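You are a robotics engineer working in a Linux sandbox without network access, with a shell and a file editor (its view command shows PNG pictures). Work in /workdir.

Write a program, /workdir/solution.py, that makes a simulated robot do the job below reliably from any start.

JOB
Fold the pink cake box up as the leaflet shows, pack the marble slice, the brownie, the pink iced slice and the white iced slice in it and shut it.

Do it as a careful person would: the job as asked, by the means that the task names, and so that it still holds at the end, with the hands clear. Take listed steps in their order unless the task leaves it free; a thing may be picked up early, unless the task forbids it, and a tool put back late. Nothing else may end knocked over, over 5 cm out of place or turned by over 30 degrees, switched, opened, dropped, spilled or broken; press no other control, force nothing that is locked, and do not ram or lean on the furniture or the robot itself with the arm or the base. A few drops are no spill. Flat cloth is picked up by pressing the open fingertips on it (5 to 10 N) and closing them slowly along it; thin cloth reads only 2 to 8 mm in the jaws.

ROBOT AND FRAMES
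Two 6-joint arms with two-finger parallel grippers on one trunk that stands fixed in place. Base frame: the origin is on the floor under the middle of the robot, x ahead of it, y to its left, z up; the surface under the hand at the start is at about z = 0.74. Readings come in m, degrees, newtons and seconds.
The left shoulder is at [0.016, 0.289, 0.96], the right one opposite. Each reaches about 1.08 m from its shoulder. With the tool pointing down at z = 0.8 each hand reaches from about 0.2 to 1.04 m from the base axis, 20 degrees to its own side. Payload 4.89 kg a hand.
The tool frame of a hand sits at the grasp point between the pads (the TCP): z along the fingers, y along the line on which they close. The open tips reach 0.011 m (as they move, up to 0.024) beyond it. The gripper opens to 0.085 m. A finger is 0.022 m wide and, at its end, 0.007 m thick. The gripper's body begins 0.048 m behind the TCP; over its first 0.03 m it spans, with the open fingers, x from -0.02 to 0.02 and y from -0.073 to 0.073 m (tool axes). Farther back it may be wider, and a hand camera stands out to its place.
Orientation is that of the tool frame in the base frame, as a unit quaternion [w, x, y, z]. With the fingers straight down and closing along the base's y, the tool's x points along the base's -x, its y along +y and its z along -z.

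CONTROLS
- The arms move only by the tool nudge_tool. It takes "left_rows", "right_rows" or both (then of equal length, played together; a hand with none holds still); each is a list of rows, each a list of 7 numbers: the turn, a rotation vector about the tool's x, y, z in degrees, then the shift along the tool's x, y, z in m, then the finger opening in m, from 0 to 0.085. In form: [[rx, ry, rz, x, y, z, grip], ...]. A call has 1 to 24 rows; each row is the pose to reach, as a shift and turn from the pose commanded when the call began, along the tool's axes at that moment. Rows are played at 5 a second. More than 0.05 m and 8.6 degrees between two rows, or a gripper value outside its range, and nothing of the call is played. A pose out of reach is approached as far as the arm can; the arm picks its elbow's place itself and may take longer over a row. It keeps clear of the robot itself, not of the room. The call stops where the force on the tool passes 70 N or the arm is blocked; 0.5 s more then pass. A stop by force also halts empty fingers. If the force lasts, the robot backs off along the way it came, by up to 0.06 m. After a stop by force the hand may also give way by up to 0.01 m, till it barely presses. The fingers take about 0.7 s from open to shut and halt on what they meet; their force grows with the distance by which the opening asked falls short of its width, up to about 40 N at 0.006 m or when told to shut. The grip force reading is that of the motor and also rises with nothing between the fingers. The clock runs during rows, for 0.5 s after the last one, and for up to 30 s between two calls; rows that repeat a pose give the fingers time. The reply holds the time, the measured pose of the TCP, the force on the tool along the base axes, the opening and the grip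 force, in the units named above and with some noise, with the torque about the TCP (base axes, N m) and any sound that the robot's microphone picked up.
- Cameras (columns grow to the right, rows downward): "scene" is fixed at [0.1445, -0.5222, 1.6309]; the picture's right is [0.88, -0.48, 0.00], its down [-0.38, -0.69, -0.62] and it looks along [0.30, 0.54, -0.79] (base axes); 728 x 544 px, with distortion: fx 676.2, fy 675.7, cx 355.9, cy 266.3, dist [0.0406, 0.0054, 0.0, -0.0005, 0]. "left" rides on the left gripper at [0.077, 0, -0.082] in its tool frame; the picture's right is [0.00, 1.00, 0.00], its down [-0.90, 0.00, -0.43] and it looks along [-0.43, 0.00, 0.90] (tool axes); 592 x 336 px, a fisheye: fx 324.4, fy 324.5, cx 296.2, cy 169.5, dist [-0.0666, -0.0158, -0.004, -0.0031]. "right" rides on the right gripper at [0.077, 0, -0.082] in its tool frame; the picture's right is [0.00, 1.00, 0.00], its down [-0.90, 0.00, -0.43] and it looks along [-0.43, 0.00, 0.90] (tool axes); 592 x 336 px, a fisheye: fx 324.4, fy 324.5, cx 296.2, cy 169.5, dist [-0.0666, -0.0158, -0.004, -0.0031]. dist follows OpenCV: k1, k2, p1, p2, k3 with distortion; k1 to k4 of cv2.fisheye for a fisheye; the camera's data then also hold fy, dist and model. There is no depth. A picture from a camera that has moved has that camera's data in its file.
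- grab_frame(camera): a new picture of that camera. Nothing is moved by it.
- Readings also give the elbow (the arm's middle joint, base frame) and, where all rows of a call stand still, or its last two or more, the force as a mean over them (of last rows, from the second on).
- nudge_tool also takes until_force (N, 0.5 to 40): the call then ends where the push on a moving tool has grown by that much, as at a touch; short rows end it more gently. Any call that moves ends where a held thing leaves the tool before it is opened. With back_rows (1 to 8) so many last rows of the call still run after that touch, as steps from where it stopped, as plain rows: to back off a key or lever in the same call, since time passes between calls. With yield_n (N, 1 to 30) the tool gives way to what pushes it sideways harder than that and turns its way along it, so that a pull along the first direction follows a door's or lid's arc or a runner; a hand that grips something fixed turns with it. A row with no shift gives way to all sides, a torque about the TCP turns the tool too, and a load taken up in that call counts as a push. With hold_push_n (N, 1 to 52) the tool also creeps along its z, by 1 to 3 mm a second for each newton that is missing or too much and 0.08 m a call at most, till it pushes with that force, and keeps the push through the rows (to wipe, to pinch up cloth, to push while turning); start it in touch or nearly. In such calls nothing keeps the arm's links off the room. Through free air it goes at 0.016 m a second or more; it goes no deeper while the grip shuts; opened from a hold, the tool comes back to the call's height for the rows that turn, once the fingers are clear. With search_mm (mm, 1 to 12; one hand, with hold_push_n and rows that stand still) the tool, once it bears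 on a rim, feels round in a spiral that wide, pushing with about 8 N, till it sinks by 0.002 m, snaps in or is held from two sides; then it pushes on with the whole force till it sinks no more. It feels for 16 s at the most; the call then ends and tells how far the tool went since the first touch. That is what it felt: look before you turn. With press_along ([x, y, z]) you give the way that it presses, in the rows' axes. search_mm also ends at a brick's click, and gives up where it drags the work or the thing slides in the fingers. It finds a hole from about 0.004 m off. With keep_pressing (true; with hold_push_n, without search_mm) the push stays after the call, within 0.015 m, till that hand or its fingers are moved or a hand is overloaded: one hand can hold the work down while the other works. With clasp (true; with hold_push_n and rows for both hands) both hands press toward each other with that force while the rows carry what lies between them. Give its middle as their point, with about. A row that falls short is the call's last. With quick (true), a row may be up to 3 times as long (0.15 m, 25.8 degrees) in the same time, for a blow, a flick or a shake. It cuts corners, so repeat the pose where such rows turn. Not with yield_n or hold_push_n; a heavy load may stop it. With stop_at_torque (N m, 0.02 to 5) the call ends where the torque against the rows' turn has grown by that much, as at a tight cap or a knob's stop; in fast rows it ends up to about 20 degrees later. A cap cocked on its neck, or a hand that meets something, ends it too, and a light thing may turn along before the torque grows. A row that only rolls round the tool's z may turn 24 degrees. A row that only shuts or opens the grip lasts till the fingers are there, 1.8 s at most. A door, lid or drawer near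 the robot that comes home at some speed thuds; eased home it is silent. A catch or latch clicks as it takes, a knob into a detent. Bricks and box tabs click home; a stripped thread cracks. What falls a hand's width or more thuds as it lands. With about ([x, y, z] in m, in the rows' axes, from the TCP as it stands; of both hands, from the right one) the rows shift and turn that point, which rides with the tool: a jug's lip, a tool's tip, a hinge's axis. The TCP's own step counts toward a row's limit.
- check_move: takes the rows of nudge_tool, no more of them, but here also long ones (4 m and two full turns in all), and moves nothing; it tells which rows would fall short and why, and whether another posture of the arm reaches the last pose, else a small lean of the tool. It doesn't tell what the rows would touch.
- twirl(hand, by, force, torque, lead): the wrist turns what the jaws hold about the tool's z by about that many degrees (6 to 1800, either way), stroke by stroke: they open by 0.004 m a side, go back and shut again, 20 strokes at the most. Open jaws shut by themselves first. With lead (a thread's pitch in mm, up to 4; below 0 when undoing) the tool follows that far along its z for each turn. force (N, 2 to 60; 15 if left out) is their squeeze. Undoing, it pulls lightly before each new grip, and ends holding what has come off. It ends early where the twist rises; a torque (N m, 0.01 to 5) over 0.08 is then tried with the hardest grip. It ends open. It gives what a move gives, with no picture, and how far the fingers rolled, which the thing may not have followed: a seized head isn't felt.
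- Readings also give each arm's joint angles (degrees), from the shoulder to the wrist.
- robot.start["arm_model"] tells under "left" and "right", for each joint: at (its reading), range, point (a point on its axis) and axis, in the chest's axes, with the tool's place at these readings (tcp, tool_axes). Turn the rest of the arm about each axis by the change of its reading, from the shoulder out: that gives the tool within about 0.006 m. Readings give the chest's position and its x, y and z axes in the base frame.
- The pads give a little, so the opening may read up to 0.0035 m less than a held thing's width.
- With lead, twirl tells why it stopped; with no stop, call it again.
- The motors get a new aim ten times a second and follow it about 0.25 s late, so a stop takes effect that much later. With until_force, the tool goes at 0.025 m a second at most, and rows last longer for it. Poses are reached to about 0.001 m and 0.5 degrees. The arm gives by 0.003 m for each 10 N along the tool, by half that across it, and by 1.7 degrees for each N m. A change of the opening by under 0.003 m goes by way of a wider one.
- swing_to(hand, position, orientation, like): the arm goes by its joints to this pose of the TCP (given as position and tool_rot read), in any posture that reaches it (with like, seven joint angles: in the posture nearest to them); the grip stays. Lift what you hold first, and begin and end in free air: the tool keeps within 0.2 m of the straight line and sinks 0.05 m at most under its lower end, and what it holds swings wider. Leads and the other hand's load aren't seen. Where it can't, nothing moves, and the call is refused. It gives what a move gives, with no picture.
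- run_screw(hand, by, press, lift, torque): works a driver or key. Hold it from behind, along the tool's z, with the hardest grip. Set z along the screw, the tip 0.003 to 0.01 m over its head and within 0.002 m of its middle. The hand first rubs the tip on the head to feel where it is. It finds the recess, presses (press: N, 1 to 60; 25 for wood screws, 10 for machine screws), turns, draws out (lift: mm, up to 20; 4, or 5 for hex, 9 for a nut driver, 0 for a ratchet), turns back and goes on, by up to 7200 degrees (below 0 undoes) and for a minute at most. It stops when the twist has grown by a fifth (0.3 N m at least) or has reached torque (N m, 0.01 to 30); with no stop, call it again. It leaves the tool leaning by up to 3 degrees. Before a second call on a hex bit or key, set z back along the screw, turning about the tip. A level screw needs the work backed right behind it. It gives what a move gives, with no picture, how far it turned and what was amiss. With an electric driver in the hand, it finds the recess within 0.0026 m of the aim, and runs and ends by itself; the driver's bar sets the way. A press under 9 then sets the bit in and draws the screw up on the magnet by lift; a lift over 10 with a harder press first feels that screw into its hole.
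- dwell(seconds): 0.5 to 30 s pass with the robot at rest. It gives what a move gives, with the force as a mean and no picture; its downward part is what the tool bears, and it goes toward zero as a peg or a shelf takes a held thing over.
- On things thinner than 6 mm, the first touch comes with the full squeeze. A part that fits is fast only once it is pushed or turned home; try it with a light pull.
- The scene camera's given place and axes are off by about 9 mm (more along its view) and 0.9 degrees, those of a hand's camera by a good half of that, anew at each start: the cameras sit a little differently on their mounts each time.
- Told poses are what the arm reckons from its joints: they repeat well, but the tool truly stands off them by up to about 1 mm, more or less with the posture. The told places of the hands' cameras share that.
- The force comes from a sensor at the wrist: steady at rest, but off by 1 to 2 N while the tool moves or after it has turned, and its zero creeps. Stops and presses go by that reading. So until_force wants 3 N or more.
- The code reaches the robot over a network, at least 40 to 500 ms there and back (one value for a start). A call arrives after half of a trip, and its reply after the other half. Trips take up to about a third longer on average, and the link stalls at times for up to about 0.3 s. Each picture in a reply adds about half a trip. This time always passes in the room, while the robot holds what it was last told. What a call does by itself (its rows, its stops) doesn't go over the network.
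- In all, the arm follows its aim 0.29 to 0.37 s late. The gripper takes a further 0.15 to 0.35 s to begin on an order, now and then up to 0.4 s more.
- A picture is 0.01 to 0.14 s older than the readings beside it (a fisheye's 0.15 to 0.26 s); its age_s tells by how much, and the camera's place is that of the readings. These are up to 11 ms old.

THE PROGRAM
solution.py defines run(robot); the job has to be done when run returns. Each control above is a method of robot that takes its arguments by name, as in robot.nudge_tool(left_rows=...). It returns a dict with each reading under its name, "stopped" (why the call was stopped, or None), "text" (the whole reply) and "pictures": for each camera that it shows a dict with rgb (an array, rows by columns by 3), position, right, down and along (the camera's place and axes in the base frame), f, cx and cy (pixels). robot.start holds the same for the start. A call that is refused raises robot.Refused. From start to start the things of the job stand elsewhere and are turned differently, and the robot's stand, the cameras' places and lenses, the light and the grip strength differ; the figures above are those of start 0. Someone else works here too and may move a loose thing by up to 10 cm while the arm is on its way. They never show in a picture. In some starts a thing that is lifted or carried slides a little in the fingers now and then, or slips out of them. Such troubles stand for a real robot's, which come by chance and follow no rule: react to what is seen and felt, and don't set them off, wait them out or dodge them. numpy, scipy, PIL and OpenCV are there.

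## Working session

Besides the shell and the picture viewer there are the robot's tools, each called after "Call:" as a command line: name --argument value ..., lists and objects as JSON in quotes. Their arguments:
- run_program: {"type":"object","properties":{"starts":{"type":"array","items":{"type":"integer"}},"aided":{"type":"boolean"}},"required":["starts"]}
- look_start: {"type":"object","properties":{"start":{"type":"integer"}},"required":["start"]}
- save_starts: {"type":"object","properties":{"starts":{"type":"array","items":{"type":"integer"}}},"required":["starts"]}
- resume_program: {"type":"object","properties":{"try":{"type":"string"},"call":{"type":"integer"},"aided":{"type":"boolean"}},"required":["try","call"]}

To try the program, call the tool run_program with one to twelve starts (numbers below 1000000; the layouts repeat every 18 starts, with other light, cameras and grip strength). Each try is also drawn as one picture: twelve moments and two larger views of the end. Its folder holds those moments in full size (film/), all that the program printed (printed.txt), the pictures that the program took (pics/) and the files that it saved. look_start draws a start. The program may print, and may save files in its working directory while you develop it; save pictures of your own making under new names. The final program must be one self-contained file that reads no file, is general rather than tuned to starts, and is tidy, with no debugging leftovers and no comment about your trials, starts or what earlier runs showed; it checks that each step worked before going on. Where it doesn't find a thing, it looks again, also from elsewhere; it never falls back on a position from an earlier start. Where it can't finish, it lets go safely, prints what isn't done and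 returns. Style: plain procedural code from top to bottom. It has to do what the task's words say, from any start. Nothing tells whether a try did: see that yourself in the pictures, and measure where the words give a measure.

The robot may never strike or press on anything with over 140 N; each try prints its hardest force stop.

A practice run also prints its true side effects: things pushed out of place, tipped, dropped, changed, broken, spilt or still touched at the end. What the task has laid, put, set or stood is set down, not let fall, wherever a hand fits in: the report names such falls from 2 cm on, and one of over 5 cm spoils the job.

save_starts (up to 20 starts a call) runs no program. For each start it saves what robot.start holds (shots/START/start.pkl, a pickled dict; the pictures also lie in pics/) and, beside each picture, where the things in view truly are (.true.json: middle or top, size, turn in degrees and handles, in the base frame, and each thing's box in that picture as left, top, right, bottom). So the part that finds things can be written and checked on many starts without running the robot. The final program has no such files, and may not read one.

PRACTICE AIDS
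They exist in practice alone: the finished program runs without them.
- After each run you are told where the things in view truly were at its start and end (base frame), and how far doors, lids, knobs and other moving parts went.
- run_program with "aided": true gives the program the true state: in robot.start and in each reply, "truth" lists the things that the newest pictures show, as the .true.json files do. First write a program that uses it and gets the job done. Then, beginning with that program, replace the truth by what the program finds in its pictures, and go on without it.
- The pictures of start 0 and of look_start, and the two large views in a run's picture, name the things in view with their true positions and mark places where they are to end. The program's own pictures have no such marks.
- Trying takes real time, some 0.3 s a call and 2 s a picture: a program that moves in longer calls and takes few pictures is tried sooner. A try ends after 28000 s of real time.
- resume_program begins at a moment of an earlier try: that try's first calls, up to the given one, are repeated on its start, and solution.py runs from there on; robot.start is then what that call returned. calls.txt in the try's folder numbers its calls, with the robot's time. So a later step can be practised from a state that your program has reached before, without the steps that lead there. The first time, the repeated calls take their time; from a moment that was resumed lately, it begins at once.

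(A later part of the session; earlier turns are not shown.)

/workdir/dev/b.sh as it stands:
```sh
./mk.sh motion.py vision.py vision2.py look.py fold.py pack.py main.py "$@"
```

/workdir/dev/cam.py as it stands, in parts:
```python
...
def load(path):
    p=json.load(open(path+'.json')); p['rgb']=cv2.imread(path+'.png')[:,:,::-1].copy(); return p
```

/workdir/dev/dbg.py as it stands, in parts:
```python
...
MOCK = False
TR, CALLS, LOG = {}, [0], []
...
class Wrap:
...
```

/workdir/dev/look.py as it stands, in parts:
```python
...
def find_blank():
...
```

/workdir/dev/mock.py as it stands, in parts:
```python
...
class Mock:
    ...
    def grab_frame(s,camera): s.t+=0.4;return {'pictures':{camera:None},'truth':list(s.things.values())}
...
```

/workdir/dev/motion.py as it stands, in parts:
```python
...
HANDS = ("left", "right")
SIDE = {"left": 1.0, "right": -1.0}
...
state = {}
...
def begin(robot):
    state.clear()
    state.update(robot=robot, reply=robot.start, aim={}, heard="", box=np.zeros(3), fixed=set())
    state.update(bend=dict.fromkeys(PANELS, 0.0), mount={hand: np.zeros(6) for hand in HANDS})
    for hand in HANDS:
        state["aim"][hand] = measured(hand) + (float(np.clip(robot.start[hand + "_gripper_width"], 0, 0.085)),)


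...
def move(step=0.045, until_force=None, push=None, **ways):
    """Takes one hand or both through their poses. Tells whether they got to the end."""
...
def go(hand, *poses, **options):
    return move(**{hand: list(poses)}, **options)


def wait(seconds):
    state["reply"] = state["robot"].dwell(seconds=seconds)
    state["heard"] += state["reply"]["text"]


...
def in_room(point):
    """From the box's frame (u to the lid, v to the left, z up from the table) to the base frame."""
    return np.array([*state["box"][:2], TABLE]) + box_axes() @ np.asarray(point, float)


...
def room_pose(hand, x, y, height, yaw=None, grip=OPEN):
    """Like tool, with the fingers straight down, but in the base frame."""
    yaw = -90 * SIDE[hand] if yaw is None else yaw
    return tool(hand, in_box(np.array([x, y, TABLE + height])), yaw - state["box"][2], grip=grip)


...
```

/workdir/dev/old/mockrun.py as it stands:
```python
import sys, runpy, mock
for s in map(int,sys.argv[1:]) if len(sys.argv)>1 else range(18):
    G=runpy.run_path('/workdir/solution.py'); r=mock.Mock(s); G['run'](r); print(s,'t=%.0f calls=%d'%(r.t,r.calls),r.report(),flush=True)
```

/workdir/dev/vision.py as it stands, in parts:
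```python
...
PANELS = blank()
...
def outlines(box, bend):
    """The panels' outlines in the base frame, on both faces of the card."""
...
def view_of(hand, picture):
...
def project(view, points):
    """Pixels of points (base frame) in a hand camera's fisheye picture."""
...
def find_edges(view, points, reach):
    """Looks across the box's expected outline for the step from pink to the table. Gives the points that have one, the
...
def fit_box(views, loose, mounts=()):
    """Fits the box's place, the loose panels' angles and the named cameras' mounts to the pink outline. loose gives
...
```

```bash
cd /workdir/dev; cat > t5.py <<'E'
import pickle,time,sys,cam,glob
exec(open('/workdir/dev/motion.py').read()+open('/workdir/dev/vision.py').read()+open('/workdir/dev/vision2.py').read()+open('/workdir/dev/look.py').read())
ims=[]
for s,box in ((0,[0.409,0.124,-14.4]),(9,[0.443,0.207,13.1])):
    F=sorted(glob.glob(f'/workdir/runs/038_start{s}/pics/*.png'))[6:12]
    V=[view_of(f.split('_')[-1][:-4],cam.load(f[:-4])) for f in F]
    state.update(bend=dict.fromkeys(PANELS, 0.0), mount={hand: np.zeros(6) for hand in HANDS},box=np.array(box),fixed=set())
    n=fit_box(V,{},HANDS); P=outlines(state['box'],state['bend'])
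    for v in V:
        i,f,nr,fo=find_edges(v,P,6); p=project(v,P[f,i]); im=v['rgb'].copy()
        for a,b in zip(p,fo): cv2.line(im,tuple(a.astype(int)),tuple((a+(b-a)*15).astype(int)),(0,0,255),1)
        ims.append(im)
cv2.imwrite('/workdir/w/a.png',cv2.resize(np.vstack([np.hstack(ims[i:6:2]) for i in (0,1)]+[np.hstack(ims[6::2])]),None,fx=.8,fy=.8,interpolation=cv2.INTER_AREA)[:,:,::-1])
E
python3 t5.py
```

```text
(no output)
```

View /workdir/w/a.png

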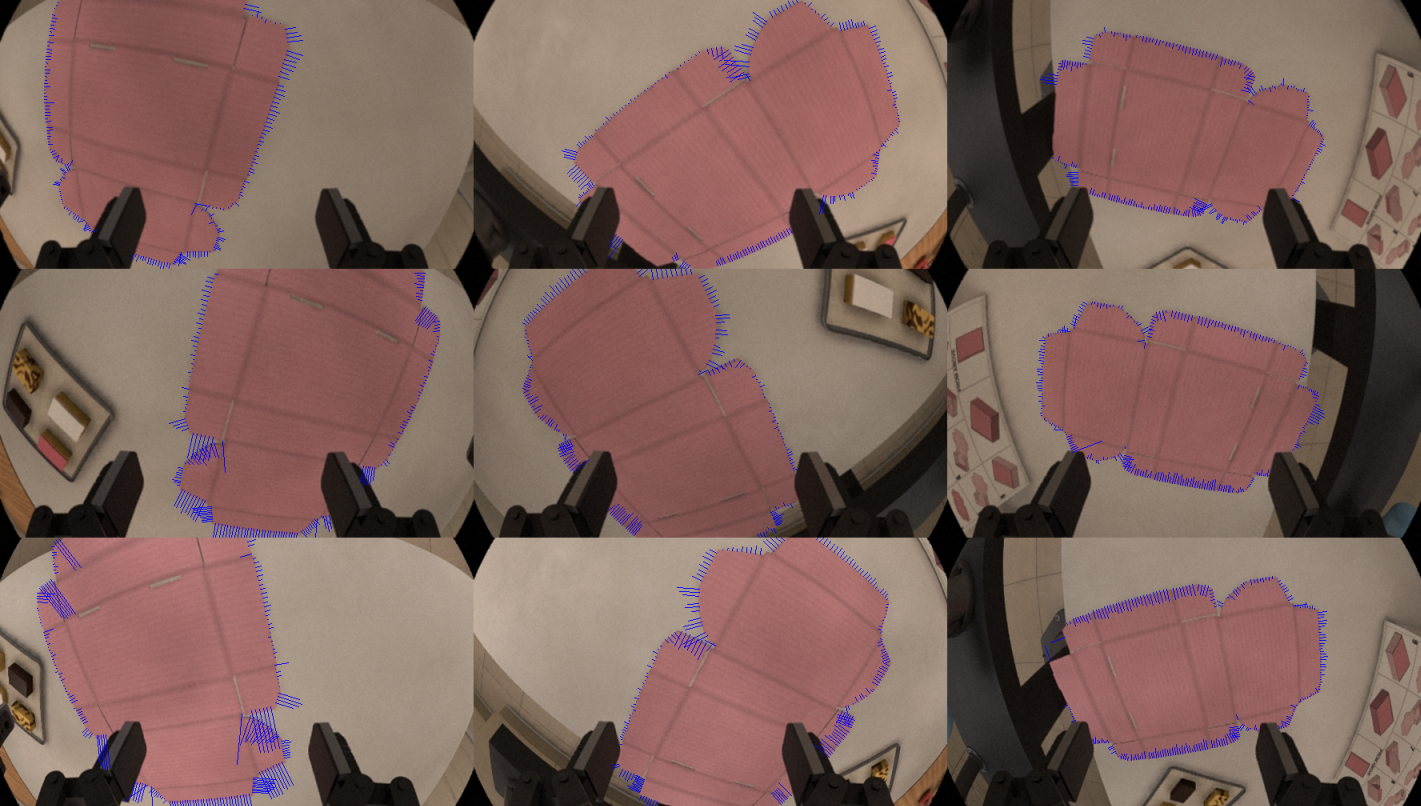

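```bash
cd /workdir/dev; cat > m4.py <<'E'
def run(robot):
    robot=Wrap(robot); begin(robot); out=[]
    find_blank()
    x0,y0,_=in_room((0.055,0,0))
    def snap(name,hands):
        wait(0.5)
        for h in hands:
            r=robot.grab_frame(camera=h)
            if not MOCK: out.append((name,h,r['pictures'][h],{k:v for k,v in state['reply'].items() if k.startswith(h)}))
    for dx,dy,z,yaw in ((0,.11,.27,90),(0,.11,.27,90),(-.055,.11,.17,0),(-.055,.11,.17,0),(-.055,.11,.28,0),(.055,.11,.17,140),(.055,.11,.28,140),(.15,.13,.2,90),(-.13,.13,.2,90),(0,.13,.12,90)):
        move(**{h:[room_pose(h,x0+dx,y0+SIDE[h]*dy,z,-SIDE[h]*yaw)] for h in HANDS}); snap((dx,dy,z,yaw),HANDS)
    park={h:room_pose(h,x0,y0+SIDE[h]*0.33,0.28) for h in HANDS}
    move(**{h:[park[h]] for h in HANDS})
    for h in HANDS:
        for dx,dy,z,yaw in ((0,0,.25,90),(0,0,.25,0),(0,0,.25,-70),(0,0,.15,-70),(0,0,.15,0),(0,0,.15,90)):
            go(h,room_pose(h,x0+dx,y0+SIDE[h]*dy,z,-SIDE[h]*yaw)); snap((dx,dy,z,yaw),[h])
        go(h,park[h])
    if not MOCK: pickle.dump((out,TR),open('survey.pkl','wb'))
E
./b.sh dbg.py m4.py; python3 mockrun.py 0 9 5
```

```text
0 t=109 calls=49 [  0.409   0.124 -14.   ] 
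9 t=109 calls=49 [ 0.443  0.207 13.   ] 
5 t=109 calls=49 [0.349 0.169 7.   ] 
```

Call:
run_program --starts '[0,9,7]' --aided true

```text
start 0: the program ran to its end; ended at 118 s after 83 calls; force stops 0; side effects: none; picture: runs/039_start0/film.png
truly, at the start (base frame, m): pink cake box middle [0.409, 0.124, 0.741], turned -104.0 degrees; marble slice middle [0.393, -0.274, 0.755], turned -45.0 degrees; pink cake box inside top [0.41, 0.124, 0.742], turned -104.0 degrees; brownie middle [0.453, -0.333, 0.755], turned -45.0 degrees; pink iced slice middle [0.523, -0.262, 0.755], turned -45.0 degrees; white iced slice middle [0.463, -0.203, 0.755], turned -45.0 degrees; pink cake box lid middle [0.581, 0.08, 0.741], turned to -0.0 degrees (shut 90.0, open 0.0); cake finger tray middle [0.458, -0.268, 0.745], turned -45.0 degrees; pink cake box lid flap middle [0.662, 0.059, 0.741], turned to -0.0 degrees (shut 90.0, open 0.0); pink cake box left lid wing middle [0.612, 0.188, 0.741], turned to 0.0 degrees (shut 90.0, open 0.0); pink cake box back wall middle [0.497, 0.102, 0.741], turned to -0.0 degrees (shut 90.0, open 0.0); pink cake box right lid wing middle [0.556, -0.029, 0.741], turned to 0.0 degrees (shut 90.0, open 0.0); pink cake box left back ear middle [0.527, 0.22, 0.741], turned to 0.0 degrees (shut 90.0, open 0.0); pink cake box right back ear middle [0.466, -0.016, 0.741], turned to 0.0 degrees (shut 90.0, open 0.0); pink cake box left side middle [0.44, 0.243, 0.741], turned to -0.0 degrees (shut 90.0, open 0.0); box leaflet middle [0.9, 0.09, 0.873], turned -88.0 degrees
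truly, at the end (base frame, m): pink cake box middle [0.409, 0.124, 0.741], turned -104.0 degrees; marble slice middle [0.393, -0.274, 0.755], turned -45.0 degrees; pink cake box inside top [0.41, 0.124, 0.742], turned -104.0 degrees; brownie middle [0.453, -0.333, 0.755], turned -45.0 degrees; pink iced slice middle [0.523, -0.262, 0.755], turned -45.0 degrees; white iced slice middle [0.463, -0.203, 0.755], turned -45.0 degrees; cake finger tray middle [0.458, -0.268, 0.745], turned -45.0 degrees; pink cake box left side middle [0.44, 0.243, 0.741], turned to -0.0 degrees (shut 90.0, open 0.0); pink cake box right back ear middle [0.466, -0.016, 0.741], turned to 0.0 degrees (shut 90.0, open 0.0); pink cake box left front ear middle [0.351, 0.265, 0.741], turned to -0.0 degrees (shut 90.0, open 0.0); pink cake box right lid wing middle [0.556, -0.029, 0.741], turned to 0.0 degrees (shut 90.0, open 0.0); pink cake box left back ear middle [0.527, 0.22, 0.741], turned to 0.0 degrees (shut 90.0, open 0.0); pink cake box right side middle [0.379, 0.006, 0.741], turned to 0.0 degrees (shut 90.0, open 0.0); pink cake box right front ear middle [0.29, 0.029, 0.741], turned to -0.0 degrees (shut 90.0, open 0.0); pink cake box left lid wing middle [0.612, 0.188, 0.741], turned to 0.0 degrees (shut 90.0, open 0.0); pink cake box front wall middle [0.321, 0.147, 0.741], turned to -0.0 degrees (shut 90.0, open 0.0)
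truly, parts that move: pink cake box lid turns from 90 (shut) to 0 (open) degrees: -0 at the start, -0 to -0 on the way, -0 at the end; pink cake box lid flap turns from 90 (shut) to 0 (open) degrees: -0 at the start, -0 to -0 on the way, -0 at the end; pink cake box left lid wing turns from 90 (shut) to 0 (open) degrees: 0 at the start, 0 to 0 on the way, 0 at the end; pink cake box back wall turns from 90 (shut) to 0 (open) degrees: -0 at the start, -0 to -0 on the way, -0 at the end; pink cake box right lid wing turns from 90 (shut) to 0 (open) degrees: 0 at the start, 0 to 0 on the way, 0 at the end; pink cake box left back ear turns from 90 (shut) to 0 (open) degrees: 0 at the start, 0 to 0 on the way, 0 at the end; pink cake box right back ear turns from 90 (shut) to 0 (open) degrees: 0 at the start, 0 to 0 on the way, 0 at the end; pink cake box left side turns from 90 (shut) to 0 (open) degrees: -0 at the start, -0 to -0 on the way, -0 at the end

start 9: the program ran to its end; ended at 119 s after 83 calls; force stops 0; side effects: none; picture: runs/039_start9/film.png
truly, at the start (base frame, m): pink cake box middle [0.443, 0.207, 0.741], turned -77.0 degrees; marble slice middle [0.559, -0.074, 0.755], turned 154.0 degrees; pink cake box inside top [0.444, 0.207, 0.742], turned -77.0 degrees; brownie middle [0.483, -0.038, 0.755], turned 154.0 degrees; pink iced slice middle [0.439, -0.128, 0.755], turned 154.0 degrees; white iced slice middle [0.515, -0.164, 0.755], turned 154.0 degrees; pink cake box back wall middle [0.531, 0.228, 0.741], turned to -0.0 degrees (shut 90.0, open 0.0); pink cake box right back ear middle [0.558, 0.109, 0.741], turned to 0.0 degrees (shut 90.0, open 0.0); pink cake box lid middle [0.616, 0.248, 0.741], turned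 to -0.0 degrees (shut 90.0, open 0.0); pink cake box right side middle [0.471, 0.088, 0.741], turned to -0.0 degrees (shut 90.0, open 0.0); pink cake box right lid wing middle [0.645, 0.139, 0.741], turned to 0.0 degrees (shut 90.0, open 0.0); pink cake box left back ear middle [0.502, 0.346, 0.741], turned to 0.0 degrees (shut 90.0, open 0.0); cake finger tray middle [0.499, -0.101, 0.745], turned 154.0 degrees; pink cake box front wall middle [0.355, 0.186, 0.741], turned to -0.0 degrees (shut 90.0, open 0.0); pink cake box left side middle [0.415, 0.326, 0.741], turned to -0.0 degrees (shut 90.0, open 0.0); pink cake box left lid wing middle [0.593, 0.358, 0.741], turned to 0.0 degrees (shut 90.0, open 0.0)
truly, at the end (base frame, m): pink cake box middle [0.443, 0.207, 0.741], turned -77.0 degrees; marble slice middle [0.559, -0.074, 0.755], turned 154.0 degrees; pink cake box inside top [0.444, 0.207, 0.742], turned -77.0 degrees; brownie middle [0.483, -0.038, 0.755], turned 154.0 degrees; pink iced slice middle [0.439, -0.128, 0.755], turned 154.0 degrees; white iced slice middle [0.515, -0.164, 0.755], turned 154.0 degrees; cake finger tray middle [0.499, -0.101, 0.745], turned 154.0 degrees; pink cake box right side middle [0.471, 0.088, 0.741], turned to -0.0 degrees (shut 90.0, open 0.0); pink cake box left back ear middle [0.502, 0.346, 0.741], turned to 0.0 degrees (shut 90.0, open 0.0); pink cake box right front ear middle [0.382, 0.067, 0.741], turned to -0.0 degrees (shut 90.0, open 0.0); pink cake box left lid wing middle [0.593, 0.358, 0.741], turned to 0.0 degrees (shut 90.0, open 0.0); pink cake box right back ear middle [0.558, 0.109, 0.741], turned to 0.0 degrees (shut 90.0, open 0.0); pink cake box left side middle [0.415, 0.326, 0.741], turned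 to -0.0 degrees (shut 90.0, open 0.0); pink cake box left front ear middle [0.326, 0.304, 0.741], turned to -0.0 degrees (shut 90.0, open 0.0); pink cake box right lid wing middle [0.645, 0.139, 0.741], turned to 0.0 degrees (shut 90.0, open 0.0); pink cake box back wall middle [0.531, 0.228, 0.741], turned to -0.0 degrees (shut 90.0, open 0.0)
truly, parts that move: pink cake box back wall turns from 90 (shut) to 0 (open) degrees: -0 at the start, -0 to -0 on the way, -0 at the end; pink cake box right back ear turns from 90 (shut) to 0 (open) degrees: 0 at the start, 0 to 0 on the way, 0 at the end; pink cake box lid turns from 90 (shut) to 0 (open) degrees: -0 at the start, -0 to -0 on the way, -0 at the end; pink cake box right side turns from 90 (shut) to 0 (open) degrees: -0 at the start, -0 to -0 on the way, -0 at the end; pink cake box right lid wing turns from 90 (shut) to 0 (open) degrees: 0 at the start, 0 to 0 on the way, 0 at the end; pink cake box left back ear turns from 90 (shut) to 0 (open) degrees: 0 at the start, 0 to 0 on the way, 0 at the end; pink cake box front wall turns from 90 (shut) to 0 (open) degrees: -0 at the start, -0 to -0 on the way, -0 at the end; pink cake box left side turns from 90 (shut) to 0 (open) degrees: -0 at the start, -0 to -0 on the way, -0 at the end

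start 7: the program ran to its end; ended at 110 s after 83 calls; force stops 0; side effects: none; picture: runs/039_start7/film.png
truly, at the start (base frame, m): pink cake box middle [0.508, 0.181, 0.741], turned -91.0 degrees; marble slice middle [0.457, -0.132, 0.755], turned -170.0 degrees; pink cake box inside top [0.509, 0.181, 0.742], turned -91.0 degrees; brownie middle [0.375, -0.147, 0.755], turned -170.0 degrees; pink iced slice middle [0.393, -0.246, 0.755], turned -170.0 degrees; white iced slice middle [0.475, -0.23, 0.755], turned -170.0 degrees; pink cake box back wall middle [0.599, 0.18, 0.741], turned to -0.0 degrees (shut 90.0, open 0.0); pink cake box left back ear middle [0.6, 0.302, 0.741], turned to 0.0 degrees (shut 90.0, open 0.0); pink cake box left side middle [0.51, 0.303, 0.741], turned to -0.0 degrees (shut 90.0, open 0.0); pink cake box lid middle [0.686, 0.179, 0.741], turned to 0.0 degrees (shut 90.0, open 0.0); pink cake box front wall middle [0.417, 0.183, 0.741], turned to -0.0 degrees (shut 90.0, open 0.0); pink cake box right back ear middle [0.596, 0.058, 0.741], turned to 0.0 degrees (shut 90.0, open 0.0); pink cake box right side middle [0.506, 0.059, 0.741], turned to -0.0 degrees (shut 90.0, open 0.0); pink cake box left lid wing middle [0.691, 0.291, 0.741], turned to 0.0 degrees (shut 90.0, open 0.0); pink cake box wall top middle [0.389, 0.183, 0.741], turned to -0.0 degrees (shut 90.0, open 0.0); pink cake box left front ear middle [0.418, 0.304, 0.741], turned to -0.0 degrees (shut 90.0, open 0.0)
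truly, at the end (base frame, m): pink cake box middle [0.508, 0.181, 0.741], turned -91.0 degrees; marble slice middle [0.457, -0.132, 0.755], turned -170.0 degrees; pink cake box inside top [0.509, 0.181, 0.742], turned -91.0 degrees; brownie middle [0.375, -0.147, 0.755], turned -170.0 degrees; pink iced slice middle [0.393, -0.246, 0.755], turned -170.0 degrees; white iced slice middle [0.475, -0.23, 0.755], turned -170.0 degrees; cake finger tray middle [0.425, -0.189, 0.745], turned -170.0 degrees; pink cake box right back ear middle [0.596, 0.058, 0.741], turned to 0.0 degrees (shut 90.0, open 0.0); pink cake box right side middle [0.506, 0.059, 0.741], turned to -0.0 degrees (shut 90.0, open 0.0); pink cake box left side middle [0.51, 0.303, 0.741], turned to -0.0 degrees (shut 90.0, open 0.0); pink cake box left back ear middle [0.6, 0.302, 0.741], turned to 0.0 degrees (shut 90.0, open 0.0); pink cake box right front ear middle [0.415, 0.061, 0.741], turned to -0.0 degrees (shut 90.0, open 0.0); pink cake box right lid wing middle [0.688, 0.067, 0.741], turned to 0.0 degrees (shut 90.0, open 0.0); pink cake box left front ear middle [0.418, 0.304, 0.741], turned to -0.0 degrees (shut 90.0, open 0.0); pink cake box left lid wing middle [0.691, 0.291, 0.741], turned to 0.0 degrees (shut 90.0, open 0.0); pink cake box back wall middle [0.599, 0.18, 0.741], turned to -0.0 degrees (shut 90.0, open 0.0)
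truly, parts that move: pink cake box back wall turns from 90 (shut) to 0 (open) degrees: -0 at the start, -0 to -0 on the way, -0 at the end; pink cake box left back ear turns from 90 (shut) to 0 (open) degrees: 0 at the start, 0 to 0 on the way, 0 at the end; pink cake box left side turns from 90 (shut) to 0 (open) degrees: -0 at the start, -0 to -0 on the way, -0 at the end; pink cake box lid turns from 90 (shut) to 0 (open) degrees: 0 at the start, 0 to 0 on the way, 0 at the end; pink cake box front wall turns from 90 (shut) to 0 (open) degrees: -0 at the start, -0 to -0 on the way, -0 at the end; pink cake box right back ear turns from 90 (shut) to 0 (open) degrees: 0 at the start, 0 to 0 on the way, 0 at the end; pink cake box right side turns from 90 (shut) to 0 (open) degrees: -0 at the start, -0 to -0 on the way, -0 at the end; pink cake box left lid wing turns from 90 (shut) to 0 (open) degrees: 0 at the start, 0 to 0 on the way, 0 at the end
```

```bash
cd /workdir/dev; cat b.sh; wc -l *.py; cat motion.py
```

```text
./mk.sh motion.py vision.py vision2.py look.py fold.py pack.py main.py "$@"
   22 cam.py
   75 dbg.py
   19 e1.py
   29 e2.py
   32 e3.py
   15 e4.py
  230 fold.py
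  163 fold1.py
  101 fold2.py
   18 grip_view.py
    1 lay.py
   45 lib0.py
   74 look.py
    7 m1.py
    8 m2.py
    8 m2k.py
    8 m3.py
   18 m4.py
   85 main.py
  120 mock.py
   18 mockrun.py
  215 motion.py
   72 pack.py
   19 t1.py
   20 t2.py
   14 t3.py
   12 t4.py
   13 t5.py
  169 vision.py
   74 vision2.py
 1704 total
import numpy as np
import cv2
from scipy.ndimage import median_filter
from scipy.optimize import least_squares
from scipy.spatial.transform import Rotation

HANDS = ("left", "right")
SIDE = {"left": 1.0, "right": -1.0}
OTHER = {"left": "right", "right": "left"}
UP = np.array([0.0, 0.0, 1.0])
TABLE = 0.74
CARD = 0.0015
HOLD_FORCE = 30.0
GIVE = np.array([0.00015, 0.00015, 0.0003])
TIP_HALF_WIDTH = 0.011
PAD = 0.0065
OPEN = 0.085

# The blank, in the box's frame.
HALF_DEPTH, HALF_WIDTH, WALL = 0.0645, 0.096, 0.052
EAR_HINGE, EAR = 0.0625, 0.057
WALL_TOP, INNER_WALL = 0.0045, 0.0505
LID, LID_HALF_WIDTH, WING, FLAP = 0.1223, 0.0925, 0.0445, 0.044
LID_HINGE = HALF_DEPTH + WALL
FLAP_HINGE = LID_HINGE + LID
END = {"front": -1.0, "back": 1.0}
PINK = 0.17

# For each panel: the angle at which it comes to rest once folded, and the least and the most that will do.
ANGLES = {"side": (82, 74, 100), "front ear": (81, 68, 120), "back ear": (88, 78, 120), "front wall": (90, 84, 96),
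          "wall top": (88, 0, 180), "inner wall": (91, 0, 180), "wing": (94, 89, 112), "flap": (67, 52, 90),
          "back wall": (45, 24, 100)}

SLICES = ("marble slice", "brownie", "pink iced slice", "white iced slice")
SLICE_LENGTH, SLICE_WIDTH, SLICE_HEIGHT = 0.06, 0.034, 0.023
TRAY_FLOOR, TRAY_HALF_LENGTH, TRAY_HALF_WIDTH = TABLE + 0.004, 0.105, 0.095
GRIP_HEIGHT, SLICE_GRIP = 0.009, 0.057

state = {}


class Trouble(Exception):
    """A step did not work."""


def sin(degrees):
    return np.sin(np.radians(degrees))


def cos(degrees):
    return np.cos(np.radians(degrees))


def turn(axis, degrees):
    axis = np.asarray(axis, float)
    return cv2.Rodrigues(axis / np.linalg.norm(axis) * np.radians(degrees))[0]


def measured(hand):
    reply = state["reply"]
    w, x, y, z = reply[hand + "_tool_rot"]
    return np.array(reply[hand + "_position"], float), Rotation.from_quat([x, y, z, w]).as_matrix()


def begin(robot):
    state.clear()
    state.update(robot=robot, reply=robot.start, aim={}, heard="", box=np.zeros(3), fixed=set())
    state.update(bend=dict.fromkeys(PANELS, 0.0), mount={hand: np.zeros(6) for hand in HANDS})
    for hand in HANDS:
        state["aim"][hand] = measured(hand) + (float(np.clip(robot.start[hand + "_gripper_width"], 0, 0.085)),)


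def between(a, b, step=0.045, angle=8.4):
    """Poses from a to b, each at most one row apart."""
    spin = Rotation.from_matrix(a[1].T @ b[1]).as_rotvec()
    count = max(1, int(np.ceil(max(np.linalg.norm(b[0] - a[0]) / step, np.degrees(np.linalg.norm(spin)) / angle) - 1e-6)))
    return [(a[0] + (b[0] - a[0]) * k / count, a[1] @ Rotation.from_rotvec(spin * k / count).as_matrix(), b[2])
            for k in range(1, count + 1)]


def rows_from(start, poses):
    return [[float(x) for x in (*np.degrees(Rotation.from_matrix(start[1].T @ rot).as_rotvec()),
                                *(start[1].T @ (place - start[0])), grip)] for place, rot, grip in poses]


def unloaded(hand, pose):
    """The pose asked of a hand that has crept on until it pushes."""
    _, rot, grip = pose
    return measured(hand)[0] - rot @ (GIVE * (rot.T @ np.array(state["reply"][hand + "_ft_force"]))), rot, grip


def move(step=0.045, until_force=None, push=None, **ways):
    """Takes one hand or both through their poses. Tells whether they got to the end."""
    paths = {}
    for hand, poses in ways.items():
        paths[hand] = []
        for a, b in zip([state["aim"][hand]] + poses, poses):
            paths[hand] += between(a, b, step)
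    count = max(len(path) for path in paths.values())
    options = {name: value for name, value in (("until_force", until_force), ("hold_push_n", push)) if value}
    for first in range(0, count, 24):
        parts = {hand: (path + [path[-1]] * (count - len(path)))[first:first + 24] for hand, path in paths.items()}
        reply = state["robot"].nudge_tool(**{hand + "_rows": rows_from(state["aim"][hand], part)
                                             for hand, part in parts.items()}, **options)
        state["reply"] = reply
        state["heard"] += reply["text"]
        for hand, part in parts.items():
            state["aim"][hand] = part[-1]
            free = np.linalg.norm(reply[hand + "_ft_force"]) < 4.5
            if push:
                state["aim"][hand] = unloaded(hand, part[-1])
            elif free and np.linalg.norm(measured(hand)[0] - part[-1][0]) > 0.002:
                state["aim"][hand] = (measured(hand)[0], *part[-1][1:])
            if reply["stopped"]:
                start, last = measured(hand), part[-1]
                state["aim"][hand] = (start[0], last[1] if until_force else start[1], last[2])
        if reply["stopped"]:
            return False
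    return True


def go(hand, *poses, **options):
    return move(**{hand: list(poses)}, **options)


def wait(seconds):
    state["reply"] = state["robot"].dwell(seconds=seconds)
    state["heard"] += state["reply"]["text"]


def shifted(pose, shift):
    return pose[0] + shift, pose[1], pose[2]


def tip_reach(grip):
    """How far the fingertips stand beyond the TCP at this opening."""
    return np.sqrt(0.05715 ** 2 - (grip / 2 - 0.0055) ** 2) - 0.0329


def box_axes():
    return turn(UP, state["box"][2])


def in_room(point):
    """From the box's frame (u to the lid, v to the left, z up from the table) to the base frame."""
    return np.array([*state["box"][:2], TABLE]) + box_axes() @ np.asarray(point, float)


def in_box(point):
    return box_axes().T @ (point - in_room((0, 0, 0)))


def tool(hand, tip, yaw=None, lean=(0, 0), grip=0.0):
    """Pose with the fingertips' middle at tip (box frame). At yaw 0 the camera stands toward the box's front; without a
    yaw, toward the hand's own side. lean: degrees by which the wrist is off the vertical toward u and v."""
    rot = turn(UP, -90 * SIDE[hand] if yaw is None else yaw) @ np.diag([-1.0, 1.0, -1.0])
    if np.hypot(*lean) > 0:
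        rot = turn((-lean[1], lean[0], 0), np.hypot(*lean)) @ rot
    rot = box_axes() @ rot
    return in_room(tip) - rot[:, 2] * tip_reach(grip), rot, grip


def room_pose(hand, x, y, height, yaw=None, grip=OPEN):
    """Like tool, with the fingers straight down, but in the base frame."""
    yaw = -90 * SIDE[hand] if yaw is None else yaw
    return tool(hand, in_box(np.array([x, y, TABLE + height])), yaw - state["box"][2], grip=grip)


def gripping(pose, grip):
    return pose[0], pose[1], grip


def tip_of(hand):
    place, rot, grip = state["aim"][hand]
    return in_box(place + rot[:, 2] * tip_reach(grip))


def raised(pose, height):
    """The pose straight above, with the fingertips at least so high over the table."""
    tip = pose[0][2] + pose[1][2, 2] * tip_reach(pose[2])
    return shifted(pose, UP * max(0.0, TABLE + height - tip))


def way_over(hand, pose, height=0.09):
    """Up, across and down to the pose."""
    return [raised(state["aim"][hand], height), raised(pose, height), pose]


def pressing_pose(hand, spot, yaw=None, lean=(0, 0), gap=0.0):
    """Pose in which the lowest corner of the shut fingertips is gap above the flat card."""
    rot = tool(hand, (0, 0, 0), yaw, lean)[1]
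    corner = TIP_HALF_WIDTH * abs(rot[2, 0]) + PAD * abs(rot[2, 1])
    return tool(hand, (*spot, CARD + corner + gap), yaw, lean)


def press(hand, way, force, keep=False):
    """Pushes along way (box frame) until the force is there. Tells whether it came."""
    way, options = box_axes() @ way, {"keep_pressing": True} if keep else {}
    for _ in range(3):
        _, rot, grip = state["aim"][hand]
        reply = state["robot"].nudge_tool(**{hand + "_rows": [[0.0] * 6 + [grip]] * 7}, hold_push_n=force,
                                          press_along=[float(x) for x in rot.T @ way], **options)
        state["reply"] = reply
        state["heard"] += reply["text"]
        state["aim"][hand] = unloaded(hand, state["aim"][hand])
        if -way @ reply[hand + "_ft_force"] > 0.72 * force:
            return True
    return False


def press_down(hand, force=HOLD_FORCE):
    """Pins the card to the table with a hand that is just above it, and keeps it so."""
    press(hand, -UP, force, keep=True)
```

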